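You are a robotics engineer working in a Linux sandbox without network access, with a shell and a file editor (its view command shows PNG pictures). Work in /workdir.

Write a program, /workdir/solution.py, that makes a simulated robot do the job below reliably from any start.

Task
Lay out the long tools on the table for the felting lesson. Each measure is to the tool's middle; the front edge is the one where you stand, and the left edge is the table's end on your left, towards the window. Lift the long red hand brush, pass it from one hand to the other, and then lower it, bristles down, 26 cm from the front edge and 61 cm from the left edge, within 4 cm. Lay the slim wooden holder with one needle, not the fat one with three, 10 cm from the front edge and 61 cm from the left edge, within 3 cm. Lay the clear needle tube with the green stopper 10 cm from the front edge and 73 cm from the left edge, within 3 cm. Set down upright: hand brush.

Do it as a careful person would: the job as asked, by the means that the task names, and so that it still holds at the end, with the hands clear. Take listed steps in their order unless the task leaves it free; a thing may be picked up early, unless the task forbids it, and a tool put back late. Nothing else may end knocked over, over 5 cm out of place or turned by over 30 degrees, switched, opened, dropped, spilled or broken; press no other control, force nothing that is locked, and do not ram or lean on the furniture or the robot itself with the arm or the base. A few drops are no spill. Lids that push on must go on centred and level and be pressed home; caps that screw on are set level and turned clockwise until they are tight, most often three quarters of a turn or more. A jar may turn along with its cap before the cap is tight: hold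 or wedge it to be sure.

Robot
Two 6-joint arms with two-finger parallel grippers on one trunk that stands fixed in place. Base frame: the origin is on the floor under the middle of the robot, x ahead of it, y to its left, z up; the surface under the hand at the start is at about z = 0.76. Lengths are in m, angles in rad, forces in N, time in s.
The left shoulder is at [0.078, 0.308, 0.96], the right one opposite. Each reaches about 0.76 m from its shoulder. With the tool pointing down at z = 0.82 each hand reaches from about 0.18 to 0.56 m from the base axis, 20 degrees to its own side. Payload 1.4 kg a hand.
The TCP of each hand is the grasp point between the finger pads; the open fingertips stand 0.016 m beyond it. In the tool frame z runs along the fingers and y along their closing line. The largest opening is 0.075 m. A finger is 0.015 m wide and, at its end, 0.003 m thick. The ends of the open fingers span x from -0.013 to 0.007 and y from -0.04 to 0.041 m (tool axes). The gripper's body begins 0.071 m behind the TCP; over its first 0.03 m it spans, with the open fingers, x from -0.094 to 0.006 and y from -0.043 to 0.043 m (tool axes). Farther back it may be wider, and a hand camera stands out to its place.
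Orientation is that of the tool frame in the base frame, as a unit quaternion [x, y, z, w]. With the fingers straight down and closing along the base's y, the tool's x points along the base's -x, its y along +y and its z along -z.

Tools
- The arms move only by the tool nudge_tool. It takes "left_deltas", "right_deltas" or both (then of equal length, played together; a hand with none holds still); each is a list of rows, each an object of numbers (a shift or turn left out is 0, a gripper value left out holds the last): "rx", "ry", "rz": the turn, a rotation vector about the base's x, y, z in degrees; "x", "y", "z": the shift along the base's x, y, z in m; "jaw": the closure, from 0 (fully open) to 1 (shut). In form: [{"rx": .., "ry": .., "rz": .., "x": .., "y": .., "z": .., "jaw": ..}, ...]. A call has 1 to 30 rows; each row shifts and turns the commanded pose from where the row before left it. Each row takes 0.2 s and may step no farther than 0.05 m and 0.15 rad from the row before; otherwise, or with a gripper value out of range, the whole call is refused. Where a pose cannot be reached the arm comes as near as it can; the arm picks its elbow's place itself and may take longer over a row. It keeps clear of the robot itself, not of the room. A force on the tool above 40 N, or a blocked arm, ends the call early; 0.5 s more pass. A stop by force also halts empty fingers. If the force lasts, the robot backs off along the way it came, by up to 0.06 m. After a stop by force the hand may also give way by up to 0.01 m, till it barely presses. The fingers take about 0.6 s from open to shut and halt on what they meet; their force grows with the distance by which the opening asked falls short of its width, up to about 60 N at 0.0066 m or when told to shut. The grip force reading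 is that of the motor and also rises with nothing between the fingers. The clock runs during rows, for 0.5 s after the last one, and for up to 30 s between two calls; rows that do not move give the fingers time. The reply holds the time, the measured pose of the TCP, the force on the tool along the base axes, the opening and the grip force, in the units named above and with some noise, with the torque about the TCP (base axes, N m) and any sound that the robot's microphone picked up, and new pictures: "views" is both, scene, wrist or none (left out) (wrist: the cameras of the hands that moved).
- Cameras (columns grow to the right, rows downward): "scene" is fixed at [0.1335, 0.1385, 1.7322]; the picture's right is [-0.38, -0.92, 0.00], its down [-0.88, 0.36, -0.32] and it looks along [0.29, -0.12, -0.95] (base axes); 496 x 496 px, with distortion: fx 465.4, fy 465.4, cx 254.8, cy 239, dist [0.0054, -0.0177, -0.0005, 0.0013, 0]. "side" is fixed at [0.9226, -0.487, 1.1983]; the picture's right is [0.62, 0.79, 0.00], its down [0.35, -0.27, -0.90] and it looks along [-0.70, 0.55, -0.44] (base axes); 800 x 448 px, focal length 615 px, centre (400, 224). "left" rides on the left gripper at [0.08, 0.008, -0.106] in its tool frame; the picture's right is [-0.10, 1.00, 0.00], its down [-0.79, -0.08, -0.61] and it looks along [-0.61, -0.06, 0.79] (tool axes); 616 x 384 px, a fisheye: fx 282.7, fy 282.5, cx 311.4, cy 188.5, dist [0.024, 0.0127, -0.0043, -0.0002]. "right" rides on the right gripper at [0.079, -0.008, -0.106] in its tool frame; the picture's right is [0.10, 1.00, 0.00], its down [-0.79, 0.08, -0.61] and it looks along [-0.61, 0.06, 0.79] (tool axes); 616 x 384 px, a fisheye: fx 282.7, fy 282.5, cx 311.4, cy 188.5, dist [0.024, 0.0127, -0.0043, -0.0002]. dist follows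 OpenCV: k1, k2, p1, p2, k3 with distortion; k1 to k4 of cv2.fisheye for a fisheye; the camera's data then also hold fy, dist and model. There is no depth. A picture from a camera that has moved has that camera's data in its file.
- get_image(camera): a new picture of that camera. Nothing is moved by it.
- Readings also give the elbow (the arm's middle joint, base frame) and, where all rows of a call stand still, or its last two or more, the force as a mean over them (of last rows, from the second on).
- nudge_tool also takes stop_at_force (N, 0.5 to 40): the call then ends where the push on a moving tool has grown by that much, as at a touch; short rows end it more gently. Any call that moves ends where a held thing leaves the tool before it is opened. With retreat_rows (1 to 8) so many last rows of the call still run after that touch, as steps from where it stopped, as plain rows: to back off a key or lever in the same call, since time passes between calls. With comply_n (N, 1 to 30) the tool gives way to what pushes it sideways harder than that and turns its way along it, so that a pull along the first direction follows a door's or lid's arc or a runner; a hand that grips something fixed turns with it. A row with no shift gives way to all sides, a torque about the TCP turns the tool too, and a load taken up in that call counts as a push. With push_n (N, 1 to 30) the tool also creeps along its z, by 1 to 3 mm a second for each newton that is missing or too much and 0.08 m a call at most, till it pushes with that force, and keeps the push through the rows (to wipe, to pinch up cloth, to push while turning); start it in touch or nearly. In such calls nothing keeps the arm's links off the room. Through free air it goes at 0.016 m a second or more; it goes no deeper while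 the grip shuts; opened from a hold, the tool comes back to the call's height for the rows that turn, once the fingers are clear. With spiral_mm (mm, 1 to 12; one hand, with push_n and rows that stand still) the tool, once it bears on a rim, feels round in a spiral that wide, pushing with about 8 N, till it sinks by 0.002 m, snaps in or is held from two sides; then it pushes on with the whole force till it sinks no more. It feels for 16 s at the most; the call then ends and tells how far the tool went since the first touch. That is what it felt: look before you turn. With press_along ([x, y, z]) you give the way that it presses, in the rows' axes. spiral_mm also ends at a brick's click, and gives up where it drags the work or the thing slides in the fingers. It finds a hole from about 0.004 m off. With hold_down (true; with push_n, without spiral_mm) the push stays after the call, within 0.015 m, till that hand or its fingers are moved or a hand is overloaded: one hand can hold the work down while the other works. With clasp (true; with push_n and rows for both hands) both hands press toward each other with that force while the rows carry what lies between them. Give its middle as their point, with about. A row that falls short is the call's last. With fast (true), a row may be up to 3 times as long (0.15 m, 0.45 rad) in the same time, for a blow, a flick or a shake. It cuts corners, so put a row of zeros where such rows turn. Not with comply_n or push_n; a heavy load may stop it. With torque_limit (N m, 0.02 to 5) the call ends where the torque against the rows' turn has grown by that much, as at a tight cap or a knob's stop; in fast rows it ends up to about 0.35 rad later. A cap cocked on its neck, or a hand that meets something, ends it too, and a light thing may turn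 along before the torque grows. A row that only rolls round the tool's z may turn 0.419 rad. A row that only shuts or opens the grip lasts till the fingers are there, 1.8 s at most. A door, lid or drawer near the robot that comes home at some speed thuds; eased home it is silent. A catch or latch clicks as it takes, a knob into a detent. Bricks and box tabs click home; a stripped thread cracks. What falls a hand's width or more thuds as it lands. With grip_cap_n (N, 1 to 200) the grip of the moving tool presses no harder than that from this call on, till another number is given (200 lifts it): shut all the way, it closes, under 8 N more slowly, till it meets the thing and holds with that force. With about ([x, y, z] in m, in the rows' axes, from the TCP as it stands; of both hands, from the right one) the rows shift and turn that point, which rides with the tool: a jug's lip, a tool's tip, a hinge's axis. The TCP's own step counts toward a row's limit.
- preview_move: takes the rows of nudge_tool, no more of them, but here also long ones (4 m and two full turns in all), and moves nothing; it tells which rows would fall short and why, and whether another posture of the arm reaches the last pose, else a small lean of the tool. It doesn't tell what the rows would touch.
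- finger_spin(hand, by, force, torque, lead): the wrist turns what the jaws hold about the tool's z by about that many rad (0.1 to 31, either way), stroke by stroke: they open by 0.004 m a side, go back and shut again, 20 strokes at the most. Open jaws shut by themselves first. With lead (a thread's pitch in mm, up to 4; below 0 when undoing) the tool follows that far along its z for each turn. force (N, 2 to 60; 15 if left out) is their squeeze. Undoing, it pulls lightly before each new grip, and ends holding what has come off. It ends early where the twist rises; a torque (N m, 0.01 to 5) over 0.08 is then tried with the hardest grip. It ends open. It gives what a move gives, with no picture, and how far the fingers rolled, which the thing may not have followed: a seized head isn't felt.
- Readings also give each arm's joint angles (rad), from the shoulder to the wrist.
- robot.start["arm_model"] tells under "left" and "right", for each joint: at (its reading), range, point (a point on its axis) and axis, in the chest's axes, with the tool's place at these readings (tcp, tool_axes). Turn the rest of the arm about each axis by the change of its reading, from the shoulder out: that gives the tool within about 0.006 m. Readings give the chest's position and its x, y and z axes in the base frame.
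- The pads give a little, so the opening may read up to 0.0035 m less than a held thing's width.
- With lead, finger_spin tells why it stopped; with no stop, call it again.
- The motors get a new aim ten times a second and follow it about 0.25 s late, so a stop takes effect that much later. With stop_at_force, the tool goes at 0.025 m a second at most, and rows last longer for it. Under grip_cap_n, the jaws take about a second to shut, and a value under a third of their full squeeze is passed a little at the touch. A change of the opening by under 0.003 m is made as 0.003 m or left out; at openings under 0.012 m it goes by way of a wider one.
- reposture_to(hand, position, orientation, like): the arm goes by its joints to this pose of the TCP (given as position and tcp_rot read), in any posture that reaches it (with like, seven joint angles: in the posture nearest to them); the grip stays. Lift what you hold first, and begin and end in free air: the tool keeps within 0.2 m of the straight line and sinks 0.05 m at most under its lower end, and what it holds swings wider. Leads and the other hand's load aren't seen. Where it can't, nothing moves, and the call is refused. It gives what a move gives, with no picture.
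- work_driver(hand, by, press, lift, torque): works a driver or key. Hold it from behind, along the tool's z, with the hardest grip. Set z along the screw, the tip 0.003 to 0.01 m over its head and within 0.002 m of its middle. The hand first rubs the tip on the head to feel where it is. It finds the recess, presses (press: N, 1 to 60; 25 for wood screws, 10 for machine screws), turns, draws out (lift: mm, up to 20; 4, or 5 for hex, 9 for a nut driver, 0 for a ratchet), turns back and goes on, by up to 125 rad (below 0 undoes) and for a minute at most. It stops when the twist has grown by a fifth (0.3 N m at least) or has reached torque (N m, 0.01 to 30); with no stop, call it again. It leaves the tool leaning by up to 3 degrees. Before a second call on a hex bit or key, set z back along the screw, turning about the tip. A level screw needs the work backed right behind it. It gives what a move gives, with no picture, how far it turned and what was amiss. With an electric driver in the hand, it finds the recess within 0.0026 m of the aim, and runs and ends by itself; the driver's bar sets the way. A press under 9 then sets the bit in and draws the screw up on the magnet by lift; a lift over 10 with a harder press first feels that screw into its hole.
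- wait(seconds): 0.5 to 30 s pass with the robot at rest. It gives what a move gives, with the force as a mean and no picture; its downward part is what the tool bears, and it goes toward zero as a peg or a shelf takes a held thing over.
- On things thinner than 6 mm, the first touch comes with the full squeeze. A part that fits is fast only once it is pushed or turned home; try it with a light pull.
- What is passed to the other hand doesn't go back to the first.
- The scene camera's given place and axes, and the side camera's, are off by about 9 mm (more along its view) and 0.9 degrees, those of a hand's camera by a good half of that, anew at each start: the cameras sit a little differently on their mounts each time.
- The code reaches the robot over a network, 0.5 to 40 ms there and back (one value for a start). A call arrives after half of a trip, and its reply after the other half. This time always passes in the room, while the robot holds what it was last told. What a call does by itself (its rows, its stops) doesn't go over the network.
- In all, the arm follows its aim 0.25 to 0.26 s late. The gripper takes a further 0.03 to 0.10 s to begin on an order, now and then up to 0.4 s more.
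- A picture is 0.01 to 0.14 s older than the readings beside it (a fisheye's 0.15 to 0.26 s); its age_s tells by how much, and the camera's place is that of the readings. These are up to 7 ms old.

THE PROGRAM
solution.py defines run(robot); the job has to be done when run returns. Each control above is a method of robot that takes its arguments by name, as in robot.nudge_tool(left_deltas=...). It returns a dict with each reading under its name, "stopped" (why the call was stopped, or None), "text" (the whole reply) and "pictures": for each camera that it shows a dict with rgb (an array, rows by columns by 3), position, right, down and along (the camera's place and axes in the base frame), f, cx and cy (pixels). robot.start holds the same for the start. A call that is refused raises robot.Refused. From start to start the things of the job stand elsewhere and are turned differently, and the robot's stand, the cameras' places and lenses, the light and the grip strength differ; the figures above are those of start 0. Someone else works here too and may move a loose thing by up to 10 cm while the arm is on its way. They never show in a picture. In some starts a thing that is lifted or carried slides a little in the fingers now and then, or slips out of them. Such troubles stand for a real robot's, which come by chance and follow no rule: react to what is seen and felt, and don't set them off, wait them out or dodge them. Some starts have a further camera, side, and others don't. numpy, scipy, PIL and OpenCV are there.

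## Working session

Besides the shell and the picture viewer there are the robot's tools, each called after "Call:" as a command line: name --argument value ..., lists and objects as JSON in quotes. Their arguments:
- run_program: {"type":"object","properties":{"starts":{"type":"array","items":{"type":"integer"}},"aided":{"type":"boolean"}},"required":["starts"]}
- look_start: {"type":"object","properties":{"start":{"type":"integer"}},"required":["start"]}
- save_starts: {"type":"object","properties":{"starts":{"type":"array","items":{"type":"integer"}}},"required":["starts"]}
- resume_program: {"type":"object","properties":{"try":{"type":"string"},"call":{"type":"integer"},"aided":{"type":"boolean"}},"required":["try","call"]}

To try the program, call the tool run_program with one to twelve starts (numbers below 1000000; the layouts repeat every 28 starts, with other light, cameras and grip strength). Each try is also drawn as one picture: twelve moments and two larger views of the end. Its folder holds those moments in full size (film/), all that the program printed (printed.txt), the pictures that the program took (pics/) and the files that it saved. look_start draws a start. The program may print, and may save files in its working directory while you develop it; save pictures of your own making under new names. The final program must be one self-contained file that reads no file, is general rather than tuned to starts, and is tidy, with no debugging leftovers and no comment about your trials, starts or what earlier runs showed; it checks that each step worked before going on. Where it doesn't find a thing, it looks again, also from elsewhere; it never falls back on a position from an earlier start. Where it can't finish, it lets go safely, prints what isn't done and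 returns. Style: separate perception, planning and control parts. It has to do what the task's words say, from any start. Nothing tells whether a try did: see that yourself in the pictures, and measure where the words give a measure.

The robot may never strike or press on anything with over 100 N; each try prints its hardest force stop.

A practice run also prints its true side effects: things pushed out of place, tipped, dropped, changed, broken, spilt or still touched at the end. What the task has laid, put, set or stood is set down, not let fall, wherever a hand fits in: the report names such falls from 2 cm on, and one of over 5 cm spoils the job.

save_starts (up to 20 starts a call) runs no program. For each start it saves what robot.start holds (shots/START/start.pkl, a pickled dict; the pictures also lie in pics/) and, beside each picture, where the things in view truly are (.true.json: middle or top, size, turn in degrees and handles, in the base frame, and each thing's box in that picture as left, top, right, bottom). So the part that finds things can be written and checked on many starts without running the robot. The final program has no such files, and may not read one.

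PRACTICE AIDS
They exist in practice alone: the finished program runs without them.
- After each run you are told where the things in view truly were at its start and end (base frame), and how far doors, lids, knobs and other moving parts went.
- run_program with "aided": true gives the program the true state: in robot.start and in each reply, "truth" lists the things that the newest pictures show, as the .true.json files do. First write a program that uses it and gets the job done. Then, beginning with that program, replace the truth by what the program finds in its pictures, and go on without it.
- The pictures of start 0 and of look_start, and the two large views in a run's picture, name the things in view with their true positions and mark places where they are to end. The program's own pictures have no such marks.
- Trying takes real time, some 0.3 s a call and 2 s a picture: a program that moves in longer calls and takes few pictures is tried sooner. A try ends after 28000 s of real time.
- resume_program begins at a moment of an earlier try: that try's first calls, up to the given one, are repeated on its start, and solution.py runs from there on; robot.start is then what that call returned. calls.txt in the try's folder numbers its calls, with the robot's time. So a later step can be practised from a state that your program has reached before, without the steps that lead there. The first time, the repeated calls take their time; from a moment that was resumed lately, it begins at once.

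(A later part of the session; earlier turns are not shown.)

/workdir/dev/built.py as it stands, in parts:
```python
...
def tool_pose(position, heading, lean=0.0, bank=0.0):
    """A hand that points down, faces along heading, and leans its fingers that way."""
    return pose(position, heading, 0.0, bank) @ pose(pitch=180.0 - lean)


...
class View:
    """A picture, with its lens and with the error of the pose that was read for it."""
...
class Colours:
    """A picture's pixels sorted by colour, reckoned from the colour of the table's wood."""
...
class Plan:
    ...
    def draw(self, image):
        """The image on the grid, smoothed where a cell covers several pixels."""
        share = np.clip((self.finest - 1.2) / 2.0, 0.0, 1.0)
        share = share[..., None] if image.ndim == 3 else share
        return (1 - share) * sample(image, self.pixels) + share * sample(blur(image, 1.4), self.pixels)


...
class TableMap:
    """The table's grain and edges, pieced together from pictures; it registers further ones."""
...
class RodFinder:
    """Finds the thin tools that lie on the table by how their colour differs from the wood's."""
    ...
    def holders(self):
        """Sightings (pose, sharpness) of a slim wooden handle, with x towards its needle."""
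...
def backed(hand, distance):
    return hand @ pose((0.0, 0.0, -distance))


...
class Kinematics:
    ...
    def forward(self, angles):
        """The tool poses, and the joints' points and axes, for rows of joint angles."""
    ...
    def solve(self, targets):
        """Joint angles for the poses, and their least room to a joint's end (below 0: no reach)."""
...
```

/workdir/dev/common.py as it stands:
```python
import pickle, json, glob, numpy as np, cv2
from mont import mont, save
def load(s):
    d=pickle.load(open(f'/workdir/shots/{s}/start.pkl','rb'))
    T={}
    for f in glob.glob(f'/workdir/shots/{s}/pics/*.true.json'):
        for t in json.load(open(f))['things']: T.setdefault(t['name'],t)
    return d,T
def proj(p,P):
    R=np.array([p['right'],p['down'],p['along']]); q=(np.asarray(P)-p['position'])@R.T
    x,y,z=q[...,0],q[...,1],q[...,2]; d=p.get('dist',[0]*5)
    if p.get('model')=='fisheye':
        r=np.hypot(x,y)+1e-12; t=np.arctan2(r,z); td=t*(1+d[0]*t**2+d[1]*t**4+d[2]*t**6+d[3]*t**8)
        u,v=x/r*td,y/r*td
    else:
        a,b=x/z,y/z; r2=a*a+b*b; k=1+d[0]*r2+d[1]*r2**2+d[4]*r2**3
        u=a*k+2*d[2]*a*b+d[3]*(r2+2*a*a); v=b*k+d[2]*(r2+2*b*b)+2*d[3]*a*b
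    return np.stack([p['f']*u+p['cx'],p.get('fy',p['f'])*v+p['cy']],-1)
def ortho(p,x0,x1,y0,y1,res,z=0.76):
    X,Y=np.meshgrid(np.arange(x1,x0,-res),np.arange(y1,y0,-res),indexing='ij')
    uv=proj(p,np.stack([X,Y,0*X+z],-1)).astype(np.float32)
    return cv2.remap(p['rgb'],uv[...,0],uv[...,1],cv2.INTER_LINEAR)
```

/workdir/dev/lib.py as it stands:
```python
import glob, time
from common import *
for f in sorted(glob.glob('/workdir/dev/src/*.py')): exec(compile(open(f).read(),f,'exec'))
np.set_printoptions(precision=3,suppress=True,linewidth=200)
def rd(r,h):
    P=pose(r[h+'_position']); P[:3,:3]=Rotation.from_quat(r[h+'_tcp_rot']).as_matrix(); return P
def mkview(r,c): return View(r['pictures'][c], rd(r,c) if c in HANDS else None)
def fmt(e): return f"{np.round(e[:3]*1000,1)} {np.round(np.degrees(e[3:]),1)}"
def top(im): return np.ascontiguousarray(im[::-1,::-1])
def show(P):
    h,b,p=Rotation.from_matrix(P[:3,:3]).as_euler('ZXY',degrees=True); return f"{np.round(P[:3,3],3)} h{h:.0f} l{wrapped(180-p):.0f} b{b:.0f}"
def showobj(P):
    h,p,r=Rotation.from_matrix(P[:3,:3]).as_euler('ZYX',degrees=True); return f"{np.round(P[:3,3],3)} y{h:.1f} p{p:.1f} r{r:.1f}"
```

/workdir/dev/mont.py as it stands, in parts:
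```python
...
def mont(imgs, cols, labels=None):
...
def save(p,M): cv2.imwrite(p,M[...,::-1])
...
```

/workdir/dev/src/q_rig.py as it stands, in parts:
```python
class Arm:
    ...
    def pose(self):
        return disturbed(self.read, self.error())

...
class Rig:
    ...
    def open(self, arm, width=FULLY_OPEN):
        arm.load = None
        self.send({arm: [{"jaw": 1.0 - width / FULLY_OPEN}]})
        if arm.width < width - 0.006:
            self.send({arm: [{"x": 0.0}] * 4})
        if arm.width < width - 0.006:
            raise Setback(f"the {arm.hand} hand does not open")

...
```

```bash
cd /workdir/dev; cat > t16.py <<'EOF'
from lib import *
for s in (2,4,11,12,18,27):
    d,T=load(s); c=T['craft table']['top']; print(s,'goal',round(c[0]-0.49+.26,3),round(c[1]+.76-.61,3),'brush',T['hand brush']['centre'],T['hand brush']['yaw'])
d,T=load(0); arms=[Arm(d,h) for h in HANDS]; a=arms[0]
for gy in (0.0,0.05,0.10):
  for name,g0,turn in (('handle',lambda l:tool_pose((-0.055,0,0.064),0,l),0),('head',lambda l:tool_pose((0.075,0,0.053),180,l),180)):
    print('goal y',gy,name)
    for short in (0.0,0.01,0.02):
        row=[]
        for skew in (0,10,20,30,40):
            ang=[]
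            for l in (29,36,43):
                P=pose((0.60-short,gy,0.76),-90+skew+turn)@g0(l)
                q,room=a.kinematics.solve([P,backed(P,0.045)]); ang.append(f"{q[:,2].min():.2f}" if room.min()>-0.5 else ' -- ')
            row.append('/'.join(ang))
        print('  ',short,'  '.join(row))
print(a.kinematics.limits)
EOF
python t16.py
```

```text
2 goal 0.6 0.05 brush [0.566, 0.06, 0.799] 176.0
4 goal 0.6 0.05 brush [0.46, 0.14, 0.799] 71.0
11 goal 0.6 0.0 brush [0.525, 0.206, 0.799] -54.0
12 goal 0.6 0.05 brush [0.451, 0.208, 0.799] 100.0
18 goal 0.6 0.05 brush [0.501, 0.101, 0.799] -155.0
27 goal 0.6 0.05 brush [0.382, 0.123, 0.799] -87.0
goal y 0.0 handle
   0.0  -- / -- / --    -- /0.38/0.75  0.50/0.86/1.08  0.80/1.07/1.28  0.95/1.20/1.40
   0.01  -- / -- / --    -- /0.65/0.88  0.70/0.97/1.17  0.91/1.16/1.35  1.04/1.28/1.47
   0.02  -- / -- /0.41  0.49/0.80/0.99  0.84/1.07/1.25  1.01/1.24/1.41  1.12/1.35/1.53
goal y 0.0 head
   0.0  -- / -- / --    -- /0.66/0.87  0.78/1.02/1.19  1.01/1.22/1.40  1.14/1.35/1.53
   0.01  -- / -- / --   0.54/0.81/0.98  0.90/1.11/1.27  1.10/1.30/1.46  1.22/1.42/1.59
   0.02  -- / -- /0.56  0.73/0.93/1.08  1.01/1.19/1.35  1.18/1.37/1.53  1.29/1.48/1.65
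goal y 0.05 handle
   0.0  -- / -- / --    -- /0.67/0.86  0.78/1.00/1.17  0.99/1.20/1.37  1.12/1.33/1.51
   0.01  -- / -- / --   0.55/0.82/0.98  0.90/1.10/1.25  1.08/1.28/1.44  1.20/1.40/1.57
   0.02  -- /0.24/0.54  0.74/0.94/1.08  1.01/1.18/1.33  1.17/1.35/1.51  1.28/1.47/1.63
goal y 0.05 head
   0.0  -- / -- / --   0.55/0.79/0.95  0.94/1.12/1.26  1.15/1.32/1.48  1.28/1.46/1.62
   0.01  -- / -- /0.24  0.74/0.92/1.05  1.04/1.20/1.34  1.23/1.39/1.54  1.35/1.53/1.68
   0.02  -- /0.45/0.60  0.87/1.02/1.14  1.13/1.28/1.41  1.30/1.46/1.60  1.42/1.59/1.73
goal y 0.1 handle
   0.0  -- / -- / --   0.47/0.72/0.87  0.90/1.08/1.21  1.10/1.28/1.43  1.23/1.42/1.58
   0.01  -- / -- / --   0.69/0.86/0.98  1.01/1.16/1.29  1.19/1.35/1.49  1.31/1.48/1.63
   0.02  -- /0.37/0.51  0.83/0.97/1.08  1.10/1.25/1.37  1.26/1.42/1.56  1.38/1.55/1.69
goal y 0.1 head
   0.0  -- / -- / --   0.65/0.81/0.92  1.03/1.17/1.29  1.23/1.38/1.51  1.37/1.53/1.68
   0.01  -- / -- / --   0.81/0.93/1.03  1.12/1.25/1.36  1.30/1.45/1.58  1.44/1.59/1.73
   0.02 0.29/0.48/0.53  0.93/1.04/1.12  1.20/1.33/1.43  1.38/1.51/1.64  1.50/1.65/1.79
[[-2.583  3.019]
 [-1.536  2.059]
 [ 0.035  3.054]
 [-1.536  1.536]
 [ 0.035  3.107]
 [-2.059  2.059]]
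```

```bash
cd /workdir; tail -22 runs/007_start15/dev.txt | cut -c1-220; cat > solution.py <<'EOF'
def run(robot):
    def go(tag,rows):
        r=robot.nudge_tool(left_deltas=rows)
        print(tag,r['time'],r['left_position'],r['left_joint angles'],r['stopped'],[l for l in r['text'].split('\n') if not l.startswith(('left_','right_','time','chest','left joints','right joints'))])
    go('still',[{'x':0.0}])
    go('out',[{'x':0.02}]*12)
    go('out',[{'x':0.01}]*2)
    go('out',[{'x':0.01}]*6)
    go('back',[{'x':-0.02}]*16)
    go('still',[{'x':0.0}]*2)
    go('roll',[{'rz':8.0}]*22)
    go('roll back',[{'rz':-8.0}]*22)
EOF
```

```text
  File "solution.py", line 1416, in set_down
    self.rig.move({arm: [raised(arm, arm.pose(), height), raised(arm, goal, height), shifted(goal, 0.04 * UP)]})
    ~~~~~~~~~~~~~^^^^^^^^^^^^^^^^^^^^^^^^^^^^^^^^^^^^^^^^^^^^^^^^^^^^^^^^^^^^^^^^^^^^^^^^^^^^^^^^^^^^^^^^^^^^^^^
  File "solution.py", line 1496, in new
    r=old(self,*a,**k)
  File "solution.py", line 1203, in move
    self.play(paths)
    ~~~~~~~~~^^^^^^^
  File "solution.py", line 1194, in play
    self.send(rows)
    ~~~~~~~~~^^^^^^
  File "solution.py", line 1172, in send
    reply = self.robot.nudge_tool(**{f"{arm.hand}_deltas": rows[arm] for arm in rows}, **options)
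  File "solution.py", line 1480, in f
    rep=getattr(s.r,name)(**kw); _S['n']+=1; s.note(rep)
           ~~~~~~~~~~~~^^
Refused: row 1 steps farther than a row can; nothing moved
```

Call:
resume_program --try "007_start15" --call 44

```text
start 15: the program ran to its end; ended at 119 s after 8 calls; force stops 0; side effects: brush is still touched; picture: runs/011_start15/film.png
truly, at the start (base frame, m): hand brush middle [0.313, 0.306, 0.799], turned -125.0 degrees; craft table top [0.73, -0.1, 0.76], turned -90.0 degrees; slim wooden needle holder middle [0.33, -0.21, 0.766], turned 0.0 degrees; spare needle tube middle [0.426, -0.201, 0.769], turned -90.0 degrees; needle tube stopper middle [0.38, -0.201, 0.769], turned -90.0 degrees; needle peg middle [0.329, -0.254, 0.766], turned 0.0 degrees; spare felting needle middle [0.428, -0.199, 0.764], turned -90.0 degrees; spare felting needle middle [0.428, -0.201, 0.765], turned -89.0 degrees; punch cap middle [0.589, -0.227, 0.775], turned -85.0 degrees; wooden holder handle middle [0.613, -0.199, 0.773], turned -90.0 degrees; clear needle guard middle [0.618, -0.045, 0.786], slid to -0.0 (shut 0.0, open 0.022); guard lock collar middle [0.626, -0.055, 0.786], turned to -0.0 degrees (shut 0.0, open 60.0); seven-needle felting punch middle [0.644, -0.081, 0.786], turned 36.0 degrees; wooden three-needle holder middle [0.645, -0.199, 0.773], turned -90.0 degrees; yellow wool tuft middle [0.621, 0.33, 0.769]; lilac wool tuft middle [0.567, 0.4, 0.771]
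truly, at the end (base frame, m): hand brush middle [0.501, 0.048, 0.815], turned 90.0 degrees; craft table top [0.73, -0.1, 0.76], turned -90.0 degrees; slim wooden needle holder middle [0.33, -0.21, 0.766], turned 0.0 degrees; spare needle tube middle [0.426, -0.201, 0.769], turned -90.0 degrees; clear needle guard middle [0.618, -0.045, 0.786], slid to -0.0 (shut 0.0, open 0.022); guard lock collar middle [0.626, -0.055, 0.786], turned to -0.0 degrees (shut 0.0, open 60.0); punch needle middle [0.629, -0.07, 0.786], turned 36.0 degrees; punch needle middle [0.635, -0.065, 0.786], turned 36.0 degrees; punch needle middle [0.636, -0.064, 0.791], turned 36.0 degrees; seven-needle felting punch middle [0.644, -0.081, 0.786], turned 36.0 degrees; felting pad middle [0.683, -0.084, 0.766]; spare felting needle middle [0.428, -0.199, 0.764], turned -90.0 degrees; spare felting needle middle [0.428, -0.201, 0.765], turned -89.0 degrees; wooden holder handle middle [0.613, -0.199, 0.773], turned -90.0 degrees; needle tube stopper middle [0.38, -0.201, 0.769], turned -90.0 degrees; square shade card middle [0.724, -0.038, 0.772], its own corners [[0.661, -0.036, 0.772], [0.726, -0.1, 0.772], [0.786, -0.04, 0.772], [0.721, 0.024, 0.772]], 100% lying open
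truly, parts that move: clear needle guard slides from 0 (shut) to 22 (open) mm: -0 at the start, -0 to -0 on the way, -0 at the end; guard lock collar turns from 0 (shut) to 60 (open) degrees: -0 at the start, -0 to -0 on the way, -0 at the end
still 101.3 [0.2677, 0.4614, 1.0001] [-0.583, 0.117, 0.0, 1.623, 1.417, 1.546, -0.599] None []
out 103.0 [0.3681, 0.464, 1.0002] [-0.447, 0.483, 0.0, 1.14, 1.529, 1.543, -0.459] None ['left hand out of reach, approached as far as the arm can: row 6 (row 6: joint 4 at its end (1 is at the shoulder); short by 0.018 m and 0.0 rad)']
out 103.9 [0.3761, 0.4643, 0.9982] [-0.438, 0.517, 0.0, 1.1, 1.534, 1.543, -0.452] None ['left hand out of reach, approached as far as the arm can: row 2 (row 2: joint 4 at its end (1 is at the shoulder); short by 0.01 m and 0.0 rad)']
out 104.8 [0.3852, 0.4634, 0.996] [-0.426, 0.543, 0.0, 1.066, 1.532, 1.545, -0.435] None ['left hand out of reach, approached as far as the arm can: row 2 (row 2: joint 4 at its end (1 is at the shoulder); short by 0.011 m and 0.0 rad)']
back 108.5 [0.0705, 0.4641, 0.9944] [-1.265, -0.368, 0.0, 2.065, 1.457, 1.553, -1.269] None []
still 109.4 [0.0702, 0.4639, 0.9945] [-1.267, -0.368, 0.0, 2.063, 1.457, 1.553, -1.271] None []
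roll 114.3 [0.0687, 0.4652, 0.9953] [-1.778, -0.405, 0.0, 2.084, 1.435, 1.569, 1.281] None []
roll back 119.2 [0.0687, 0.4655, 0.9947] [-1.285, -0.363, 0.0, 2.059, 1.457, 1.548, -1.285] None []
```

```bash
cd /workdir; cat runs/007_start17/dev.txt | cut -c1-200 | awk '{n=substr($0,2,3)+0; if (n>=124) print}' | grep -v settled; cat dev/t12.py; cat dev/common.py dev/mont.py
```

```text
[126  208.5]   lowered right [ 0.385 -0.007  0.778] h-0 l10 b0 [ 0.8  0.5 -1.2] [ 0.  -0.1 -0. ] lag [0.1 0.3 4. ] [ 0.2 -0.4 -0.1] [-3.3, -2.1, 2.4]
[128  211.4]   moved right [ 0.369 -0.007  0.865] h-0 l10 b-0 10mm 1.0deg w0.0393 
[131  213.3]   look left [0.271 0.469 0.998] h1 l5 b1 err [ 1.8  1.3 -2. ] [-0.3 -3.7  5.2] (np.int64(129), 129) 
[131  213.3]   look right [ 0.367 -0.008  0.855] h0 l9 b-1 err [ 0.8 -2.8 -3.8] [-0.3 -1.1  1.6] (np.int64(144), 145) 
[131  213.3]   find slim needle holder [ 0.386 -0.005  0.766] y0.0 p0.0 r0.0  TRUE(131) [ 0.377 -0.012  0.766] y90.0 t90 z[0.76, 0.771]
[131  213.3] SEE_TO needle tube
[131  213.3] PICK_UP right needle tube 
[132  220.7]   moved right [ 0.449 -0.25   0.866] h-1 l10 b0 4mm 0.9deg w0.075 
[133  221.6]   look right [ 0.447 -0.246  0.873] h-1 l11 b0 err [-3.1  1.3 -0.7] [-0.1 -0.8  1.8] (np.int64(139), 139) 
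[133  221.6]   find needle tube [ 0.467 -0.25   0.769] y-0.0 p0.0 r0.0  TRUE(133) [ 0.473 -0.258  0.769] y-90.0 t90 z[0.756, 0.781]
[134  223.8]   moved right [ 0.457 -0.25   0.821] h-0 l10 b0 5mm 0.8deg w0.075 
[135  224.8]   look right [ 0.457 -0.247  0.826] h-0 l11 b0 err [-3.4  1.4  0. ] [-0.1 -0.7  1.8] (np.int64(140), 140) 
[135  224.8]   find needle tube [ 0.467 -0.249  0.769] y-0.2 p0.0 r0.0  TRUE(135) [ 0.473 -0.258  0.769] y-90.0 t90 z[0.756, 0.781]
[142  233.2]   lowered right [ 0.464 -0.249  0.777] h-0 l10 b0 [-1.  -0.9 -1. ] [-0.1  0.3  0.2] lag [-0.4  0.   3. ] [ 0.1 -0.4  0.1] [-3.3, 0.5, 1.2]
[143  236.3]   shut right 0.017 18.1 [-0.004  0.     0.007] h-0 l10 b0
[143  236.3] SET_DOWN right
[144  240.2]   moved right [ 0.383 -0.127  0.816] h-0 l10 b0 6mm 1.1deg w0.017 
[145  241.1]   look right [ 0.383 -0.131  0.81 ] h-0 l9 b-0 err [-1.  -1.9 -1.2] [-0.1 -0.9  1.6] (np.int64(138), 138) 
[151  247.1]   lowered right [ 0.383 -0.127  0.778] h-0 l10 b0 [1.1 1.  0. ] [ 0.1 -0.2  0. ] lag [1.4 0.7 2.8] [ 0.1 -0.6 -0.3] [2.8, 1.3, 0.3]
[153  249.8]   moved right [ 0.369 -0.126  0.866] h-0 l10 b0 10mm 1.1deg w0.0449 
[156  251.7]   look left [0.271 0.47  0.998] h1 l5 b1 err [ 1.7  1.3 -2.1] [-0.3 -3.7  5.3] (np.int64(126), 127) 
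[156  251.7]   look right [ 0.364 -0.129  0.858] h0 l9 b-1 err [-0.7 -1.2 -1.8] [-0.2 -1.   1.6] (np.int64(140), 142) 
[156  251.7]   find needle tube [ 0.388 -0.126  0.769] y-0.2 p0.0 r0.0  TRUE(156) [ 0.393 -0.133  0.769] y-90.0 t90 z[0.756, 0.781]
[156  251.7] INSPECT
[157  257.5]   moved left [0.27 0.46 1.  ] h-0 l2 b0 2mm 0.4deg w0.0748 
[157  257.5]   moved right [ 0.27 -0.4   1.  ] h-0 l2 b0 4mm 0.3deg w0.075 
[159  258.5]   look left [0.268 0.46  0.999] h0 l2 b0 err [ 1.6  1.7 -2.7] [-0.1 -3.7  5.5] (np.int64(125), 125) 
[159  258.5]   look right [ 0.267 -0.395  0.996] h-0 l2 b1 err [-2.   3.8 -3.2] [ 0.4 -0.8  1.8] (np.int64(148), 149) 
[159  258.5]   find hand brush [ 0.549 -0.008  0.76 ] y89.2 p0.3 r0.1  TRUE(159) [ 0.55  -0.012  0.799] y90.0 t0 z[0.76, 0.838]
[159  258.5]   find slim needle holder [ 0.848 -0.142  0.766] y-104.1 p0.0 r0.0  TRUE(159) [ 0.377 -0.012  0.766] y90.0 t90 z[0.76, 0.771]
[159  258.5]   find needle tube [ 0.389 -0.126  0.769] y0.5 p0.0 r0.0  TRUE(159) [ 0.393 -0.133  0.769] y-90.0 t90 z[0.756, 0.781]
[159  258.5] SEE_TO slim needle holder
[159  258.5] RAISE Failure the slim needle holder is out of reach
[159  258.5] LET_GO
from lib import *
import sys
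R=[r for r in pickle.load(open('reg.pkl','rb')) if r[0][0]=='shot'][:int(sys.argv[1])]+pickle.load(open('reg2.pkl','rb'))
EH=[];ET=[];EB=[];miss={'h':[],'t':[]}
for key,T,C,true,vs in R:
    if gap(C,true)[0]>0.02: continue
    F=C@inverse(true); M=TableMap(); ins=apply(inverse(C),M.grid.points()); M.on_table=(ins[...,0]>0.002)&(ins[...,1]<-0.002)
    b=T['hand brush']; B=F@pose((*b['centre'][:2],0.76),b['yaw'])
    H=F@pose(T['slim wooden needle holder']['centre'],-90); U=F@pose(T['spare needle tube']['centre'],0)
    V=[]
    for k,(cam,Pc,pic,rt,e) in enumerate(vs):
        v=View(pic,rt); v.error=e; V.append(v)
        for nm,S,G,E in (('h',list(RodFinder(v,M,0.006).holders()),H,EH),('t',list(RodFinder(v,M,0.009).tubes()),U,ET)):
            if not S and cam!='left': miss[nm].append((key[1],k))
            for f,sh in S:
                d=difference(G,f); E.append(np.r_[d[:2]*1000,np.degrees(d[5])])
                if gap(G,f)[0]>0.02 or gap(G,f)[1]>8: print('BAD',nm,key,k,cam,fmt(d),sh)
    t=time.time()
    for sub in ([V[:3],V[:1]] if key[0]=='shot' else [V[:1],V[1:3],V[9:10]]):
        f=BrushFinder(sub).on_table()
        if f is None: print('no brush',key,len(sub)); continue
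        d=difference(B,f); EB.append(np.r_[d[:3]*1000,np.degrees(d[3:])])
        if gap(B,f)[0]>0.012 or gap(B,f)[1]>4: print('BAD brush',key,len(sub),fmt(d))
print(time.time()-t)
for E in (EH,ET,EB): print(len(E),np.median(E,0),np.std(E,0))
print(miss)
import pickle, json, glob, numpy as np, cv2
from mont import mont, save
def load(s):
    d=pickle.load(open(f'/workdir/shots/{s}/start.pkl','rb'))
    T={}
    for f in glob.glob(f'/workdir/shots/{s}/pics/*.true.json'):
        for t in json.load(open(f))['things']: T.setdefault(t['name'],t)
    return d,T
def proj(p,P):
    R=np.array([p['right'],p['down'],p['along']]); q=(np.asarray(P)-p['position'])@R.T
    x,y,z=q[...,0],q[...,1],q[...,2]; d=p.get('dist',[0]*5)
    if p.get('model')=='fisheye':
        r=np.hypot(x,y)+1e-12; t=np.arctan2(r,z); td=t*(1+d[0]*t**2+d[1]*t**4+d[2]*t**6+d[3]*t**8)
        u,v=x/r*td,y/r*td
    else:
        a,b=x/z,y/z; r2=a*a+b*b; k=1+d[0]*r2+d[1]*r2**2+d[4]*r2**3
        u=a*k+2*d[2]*a*b+d[3]*(r2+2*a*a); v=b*k+d[2]*(r2+2*b*b)+2*d[3]*a*b
    return np.stack([p['f']*u+p['cx'],p.get('fy',p['f'])*v+p['cy']],-1)
def ortho(p,x0,x1,y0,y1,res,z=0.76):
    X,Y=np.meshgrid(np.arange(x1,x0,-res),np.arange(y1,y0,-res),indexing='ij')
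    uv=proj(p,np.stack([X,Y,0*X+z],-1)).astype(np.float32)
    return cv2.remap(p['rgb'],uv[...,0],uv[...,1],cv2.INTER_LINEAR)
import pickle, sys, cv2, numpy as np
def mont(imgs, cols, labels=None):
    h=max(i.shape[0] for i in imgs); w=max(i.shape[1] for i in imgs)
    rows=(len(imgs)+cols-1)//cols
    M=np.zeros((rows*h,cols*w,3),np.uint8)
    for k,i in enumerate(imgs):
        i=i.copy()
        if labels: cv2.putText(i,str(labels[k]),(5,20),0,0.7,(255,255,0),2)
        M[(k//cols)*h:(k//cols)*h+i.shape[0],(k%cols)*w:(k%cols)*w+i.shape[1]]=i
    return M
def save(p,M): cv2.imwrite(p,M[...,::-1])
if __name__=='__main__':
    cam=sys.argv[1]; cols=int(sys.argv[2]); ss=sys.argv[4:]
    save(sys.argv[3],mont([pickle.load(open(f'shots/{s}/start.pkl','rb'))['pictures'][cam]['rgb'] for s in ss],cols,ss))
```

```bash
cd /workdir/dev; cat >> lib.py <<'EOF'
def loadlook(run,n):
    D=pickle.load(open(f'/workdir/runs/{run}/look{n:03d}.pkl','rb')); V=[]
    for d in D['views']:
        v=View.__new__(View); v.__dict__.update(d); v.rgb=v.rgb.astype(np.float32); v.colours=Colours(v); V.append(v)
    M=TableMap(); m=pickle.load(open(f'/workdir/runs/{run}/map.pkl','rb')); M.total,M.weight,M.on_table=m['total'],m['weight'],m['on_table']; M.corner=m['corner']
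    return D,V,M
EOF
cat > t17.py <<'EOF'
from lib import *
D,V,M=loadlook('007_start17',159)
for v in V: print([(showobj(f),round(s,2)) for f,s in RodFinder(v,M,0.006).holders()])
save('/tmp/a.png',mont([v.rgb.astype(np.uint8) for v in V],2))
EOF
python t17.py
```

```text
[('[ 0.388 -0.003  0.766] y-0.7 p0.0 r0.0', np.float32(0.29))]
[('[ 0.388 -0.009  0.766] y-0.3 p0.0 r0.0', np.float32(0.35))]
[('[ 0.848 -0.142  0.766] y-104.1 p0.0 r0.0', np.float32(0.47))]
```

View /tmp/a.png

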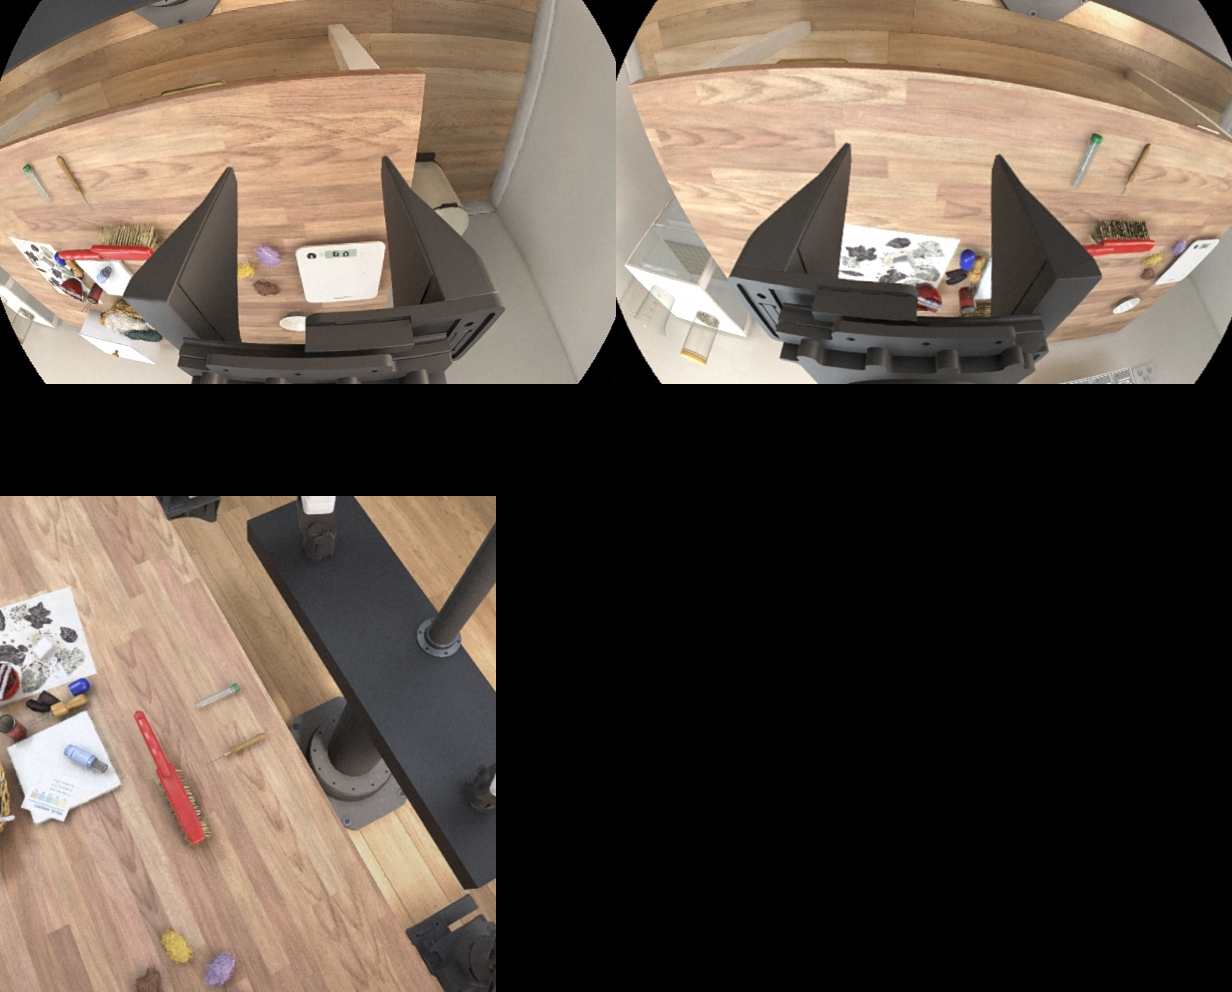

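```bash
cd /workdir/dev; cat > t17.py <<'EOF'
from lib import *
D,V,M=loadlook('007_start17',159)
ims=[]
for v in V:
    f=RodFinder(v,M,0.006); c=np.round((np.array([0.388,-0.06])-f.grid.low)/CELL).astype(int)
    w=np.s_[c[0]-70:c[0]+70,c[1]-80:c[1]+80]
    ims+= [cv2.resize(x,None,fx=2.5,fy=2.5,interpolation=0) for x in (f.plan.draw(v.rgb)[w].astype(np.uint8), np.dstack([np.clip(128+f.yellow[w]*400,0,255)]*3).astype(np.uint8), (np.dstack([f.yellow[w]>0.12,f.yellow[w]>0.08,f.wood[w]])*255).astype(np.uint8))]
save('/tmp/a.png',mont(ims,3))
EOF
python t17.py
```

```text
(no output)
```

View /tmp/a.png

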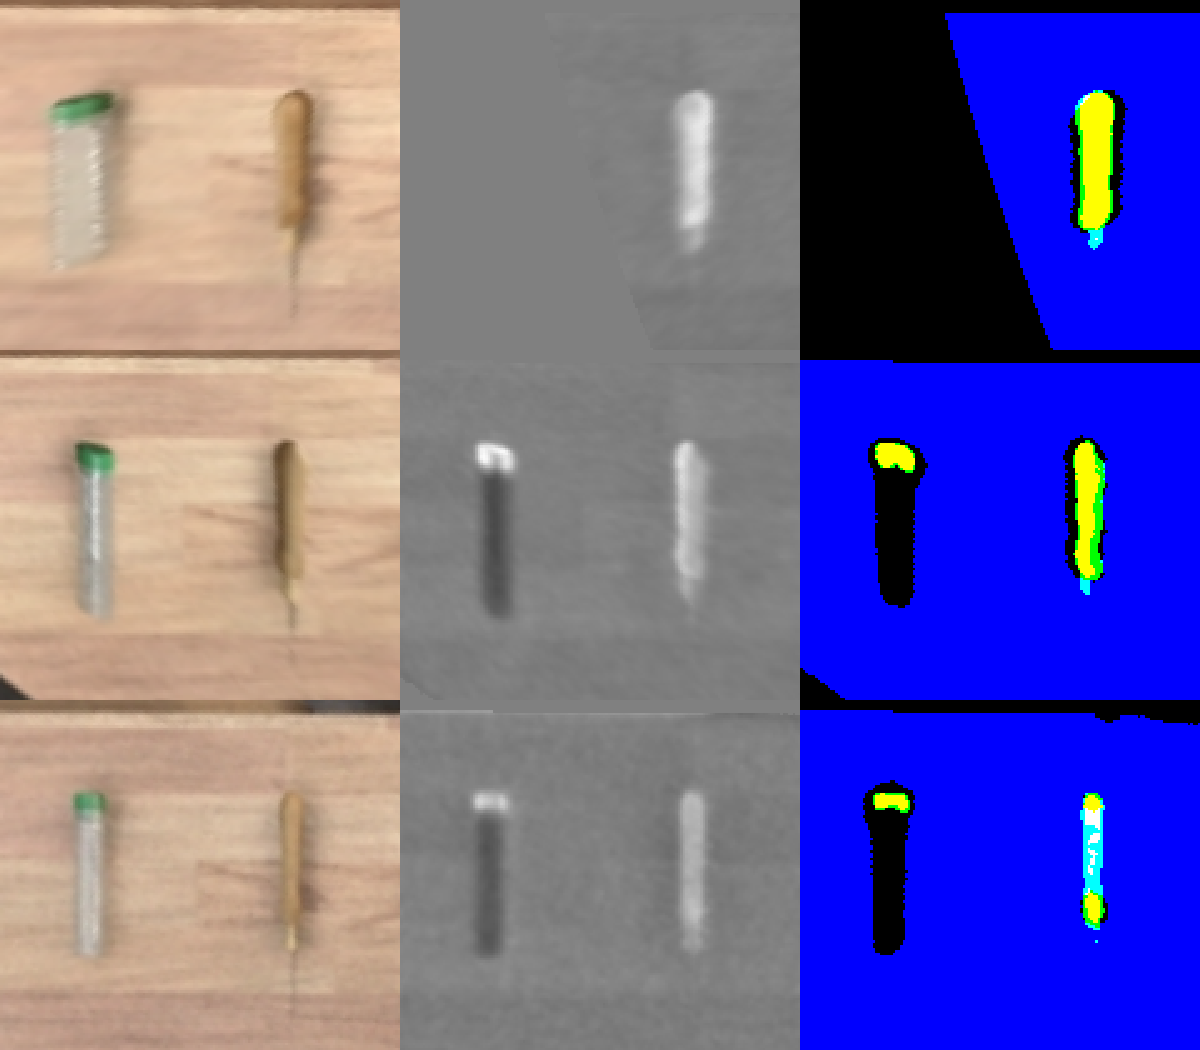

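```bash
cd /workdir/dev; cp -r src src_bak1; cat > t18.py <<'EOF'
from lib import *
d,T=load(0); rng=np.random.default_rng(0)
for h in HANDS:
    a=Arm(d,h); K=a.kinematics
    q=rng.uniform([-1.3,-0.2,0.5,-1.0,0.3,-2.0],[1.3,1.5,2.2,1.5,2.8,2.0],(4000,6))
    P=K.forward(q)[0]; ok=(P[:,2,3]>0.77)&(P[:,2,3]<1.05)&(P[:,0,3]>0.2)&(P[:,2,2]<-0.2); q=q[ok];P=P[ok]
    s,room=K.solve(P); bad=np.abs(s-q).max(1)>0.02
    print(h,len(q),bad.sum()); print(np.c_[q[bad],s[bad],room[bad]][:8])
    t=time.time(); K.solve(P[:2]); print(time.time()-t)
EOF
python t18.py
```

```text
left 1059 9
[[ 1.186  1.018  2.051  1.356  2.306 -1.511  0.918  0.527  2.163  1.536  2.189  2.059 -1.571]
 [ 1.297  1.301  0.764 -0.071  1.318 -1.763  1.118  0.935  0.961  0.368  0.492  2.059 -1.42 ]
 [-0.937  1.04   0.708  0.482  2.794  1.761 -0.908  0.959  1.108  0.434  2.955 -2.059 -1.425]
 [-1.206  1.097  1.157  1.326  0.499  1.696 -1.178  0.356  2.108  0.736  0.549 -2.059 -1.473]
 [-1.111  1.21   0.784  1.426  1.091  1.996 -0.957  0.49   1.487  1.136  1.379 -2.059 -1.431]
 [-1.198  0.765  1.368  1.286  0.493  1.865 -1.163  0.714  1.382  1.536  0.399 -2.059 -1.479]
 [ 1.207  0.543  1.659  1.454  1.659 -1.977  1.165  0.18   1.979  1.449  1.771  2.059 -1.442]
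 [ 1.106  0.608  1.103  0.751  0.713 -1.812  1.015  0.456  1.597  0.608  0.405  2.059 -1.42 ]]
0.006777286529541016
right 1047 6
[[ 0.98   1.135  1.348 -0.138  0.357 -1.76   0.978  1.099  1.459 -0.165  0.52   2.059 -1.51 ]
 [ 1.019  1.333  0.783  0.713  0.427 -1.992  0.987  1.26   1.113  0.751  0.357  2.059 -1.411]
 [-0.914  0.826  1.292 -0.214  2.355  1.927 -0.944  0.662  1.422 -0.341  2.02  -2.059 -1.486]
 [-1.21   0.609  1.465  1.399  1.088  1.908 -1.102  0.343  1.574  1.136  1.137 -2.059 -1.443]
 [ 0.81   1.268  1.167 -0.056  0.314 -1.811  0.791  1.509  1.393 -0.734  0.429  2.059 -1.56 ]
 [ 1.166  0.665  1.662  1.002  2.785 -1.987  1.134  0.501  1.879  0.947  2.913  2.059 -1.411]]
0.006727457046508789
```

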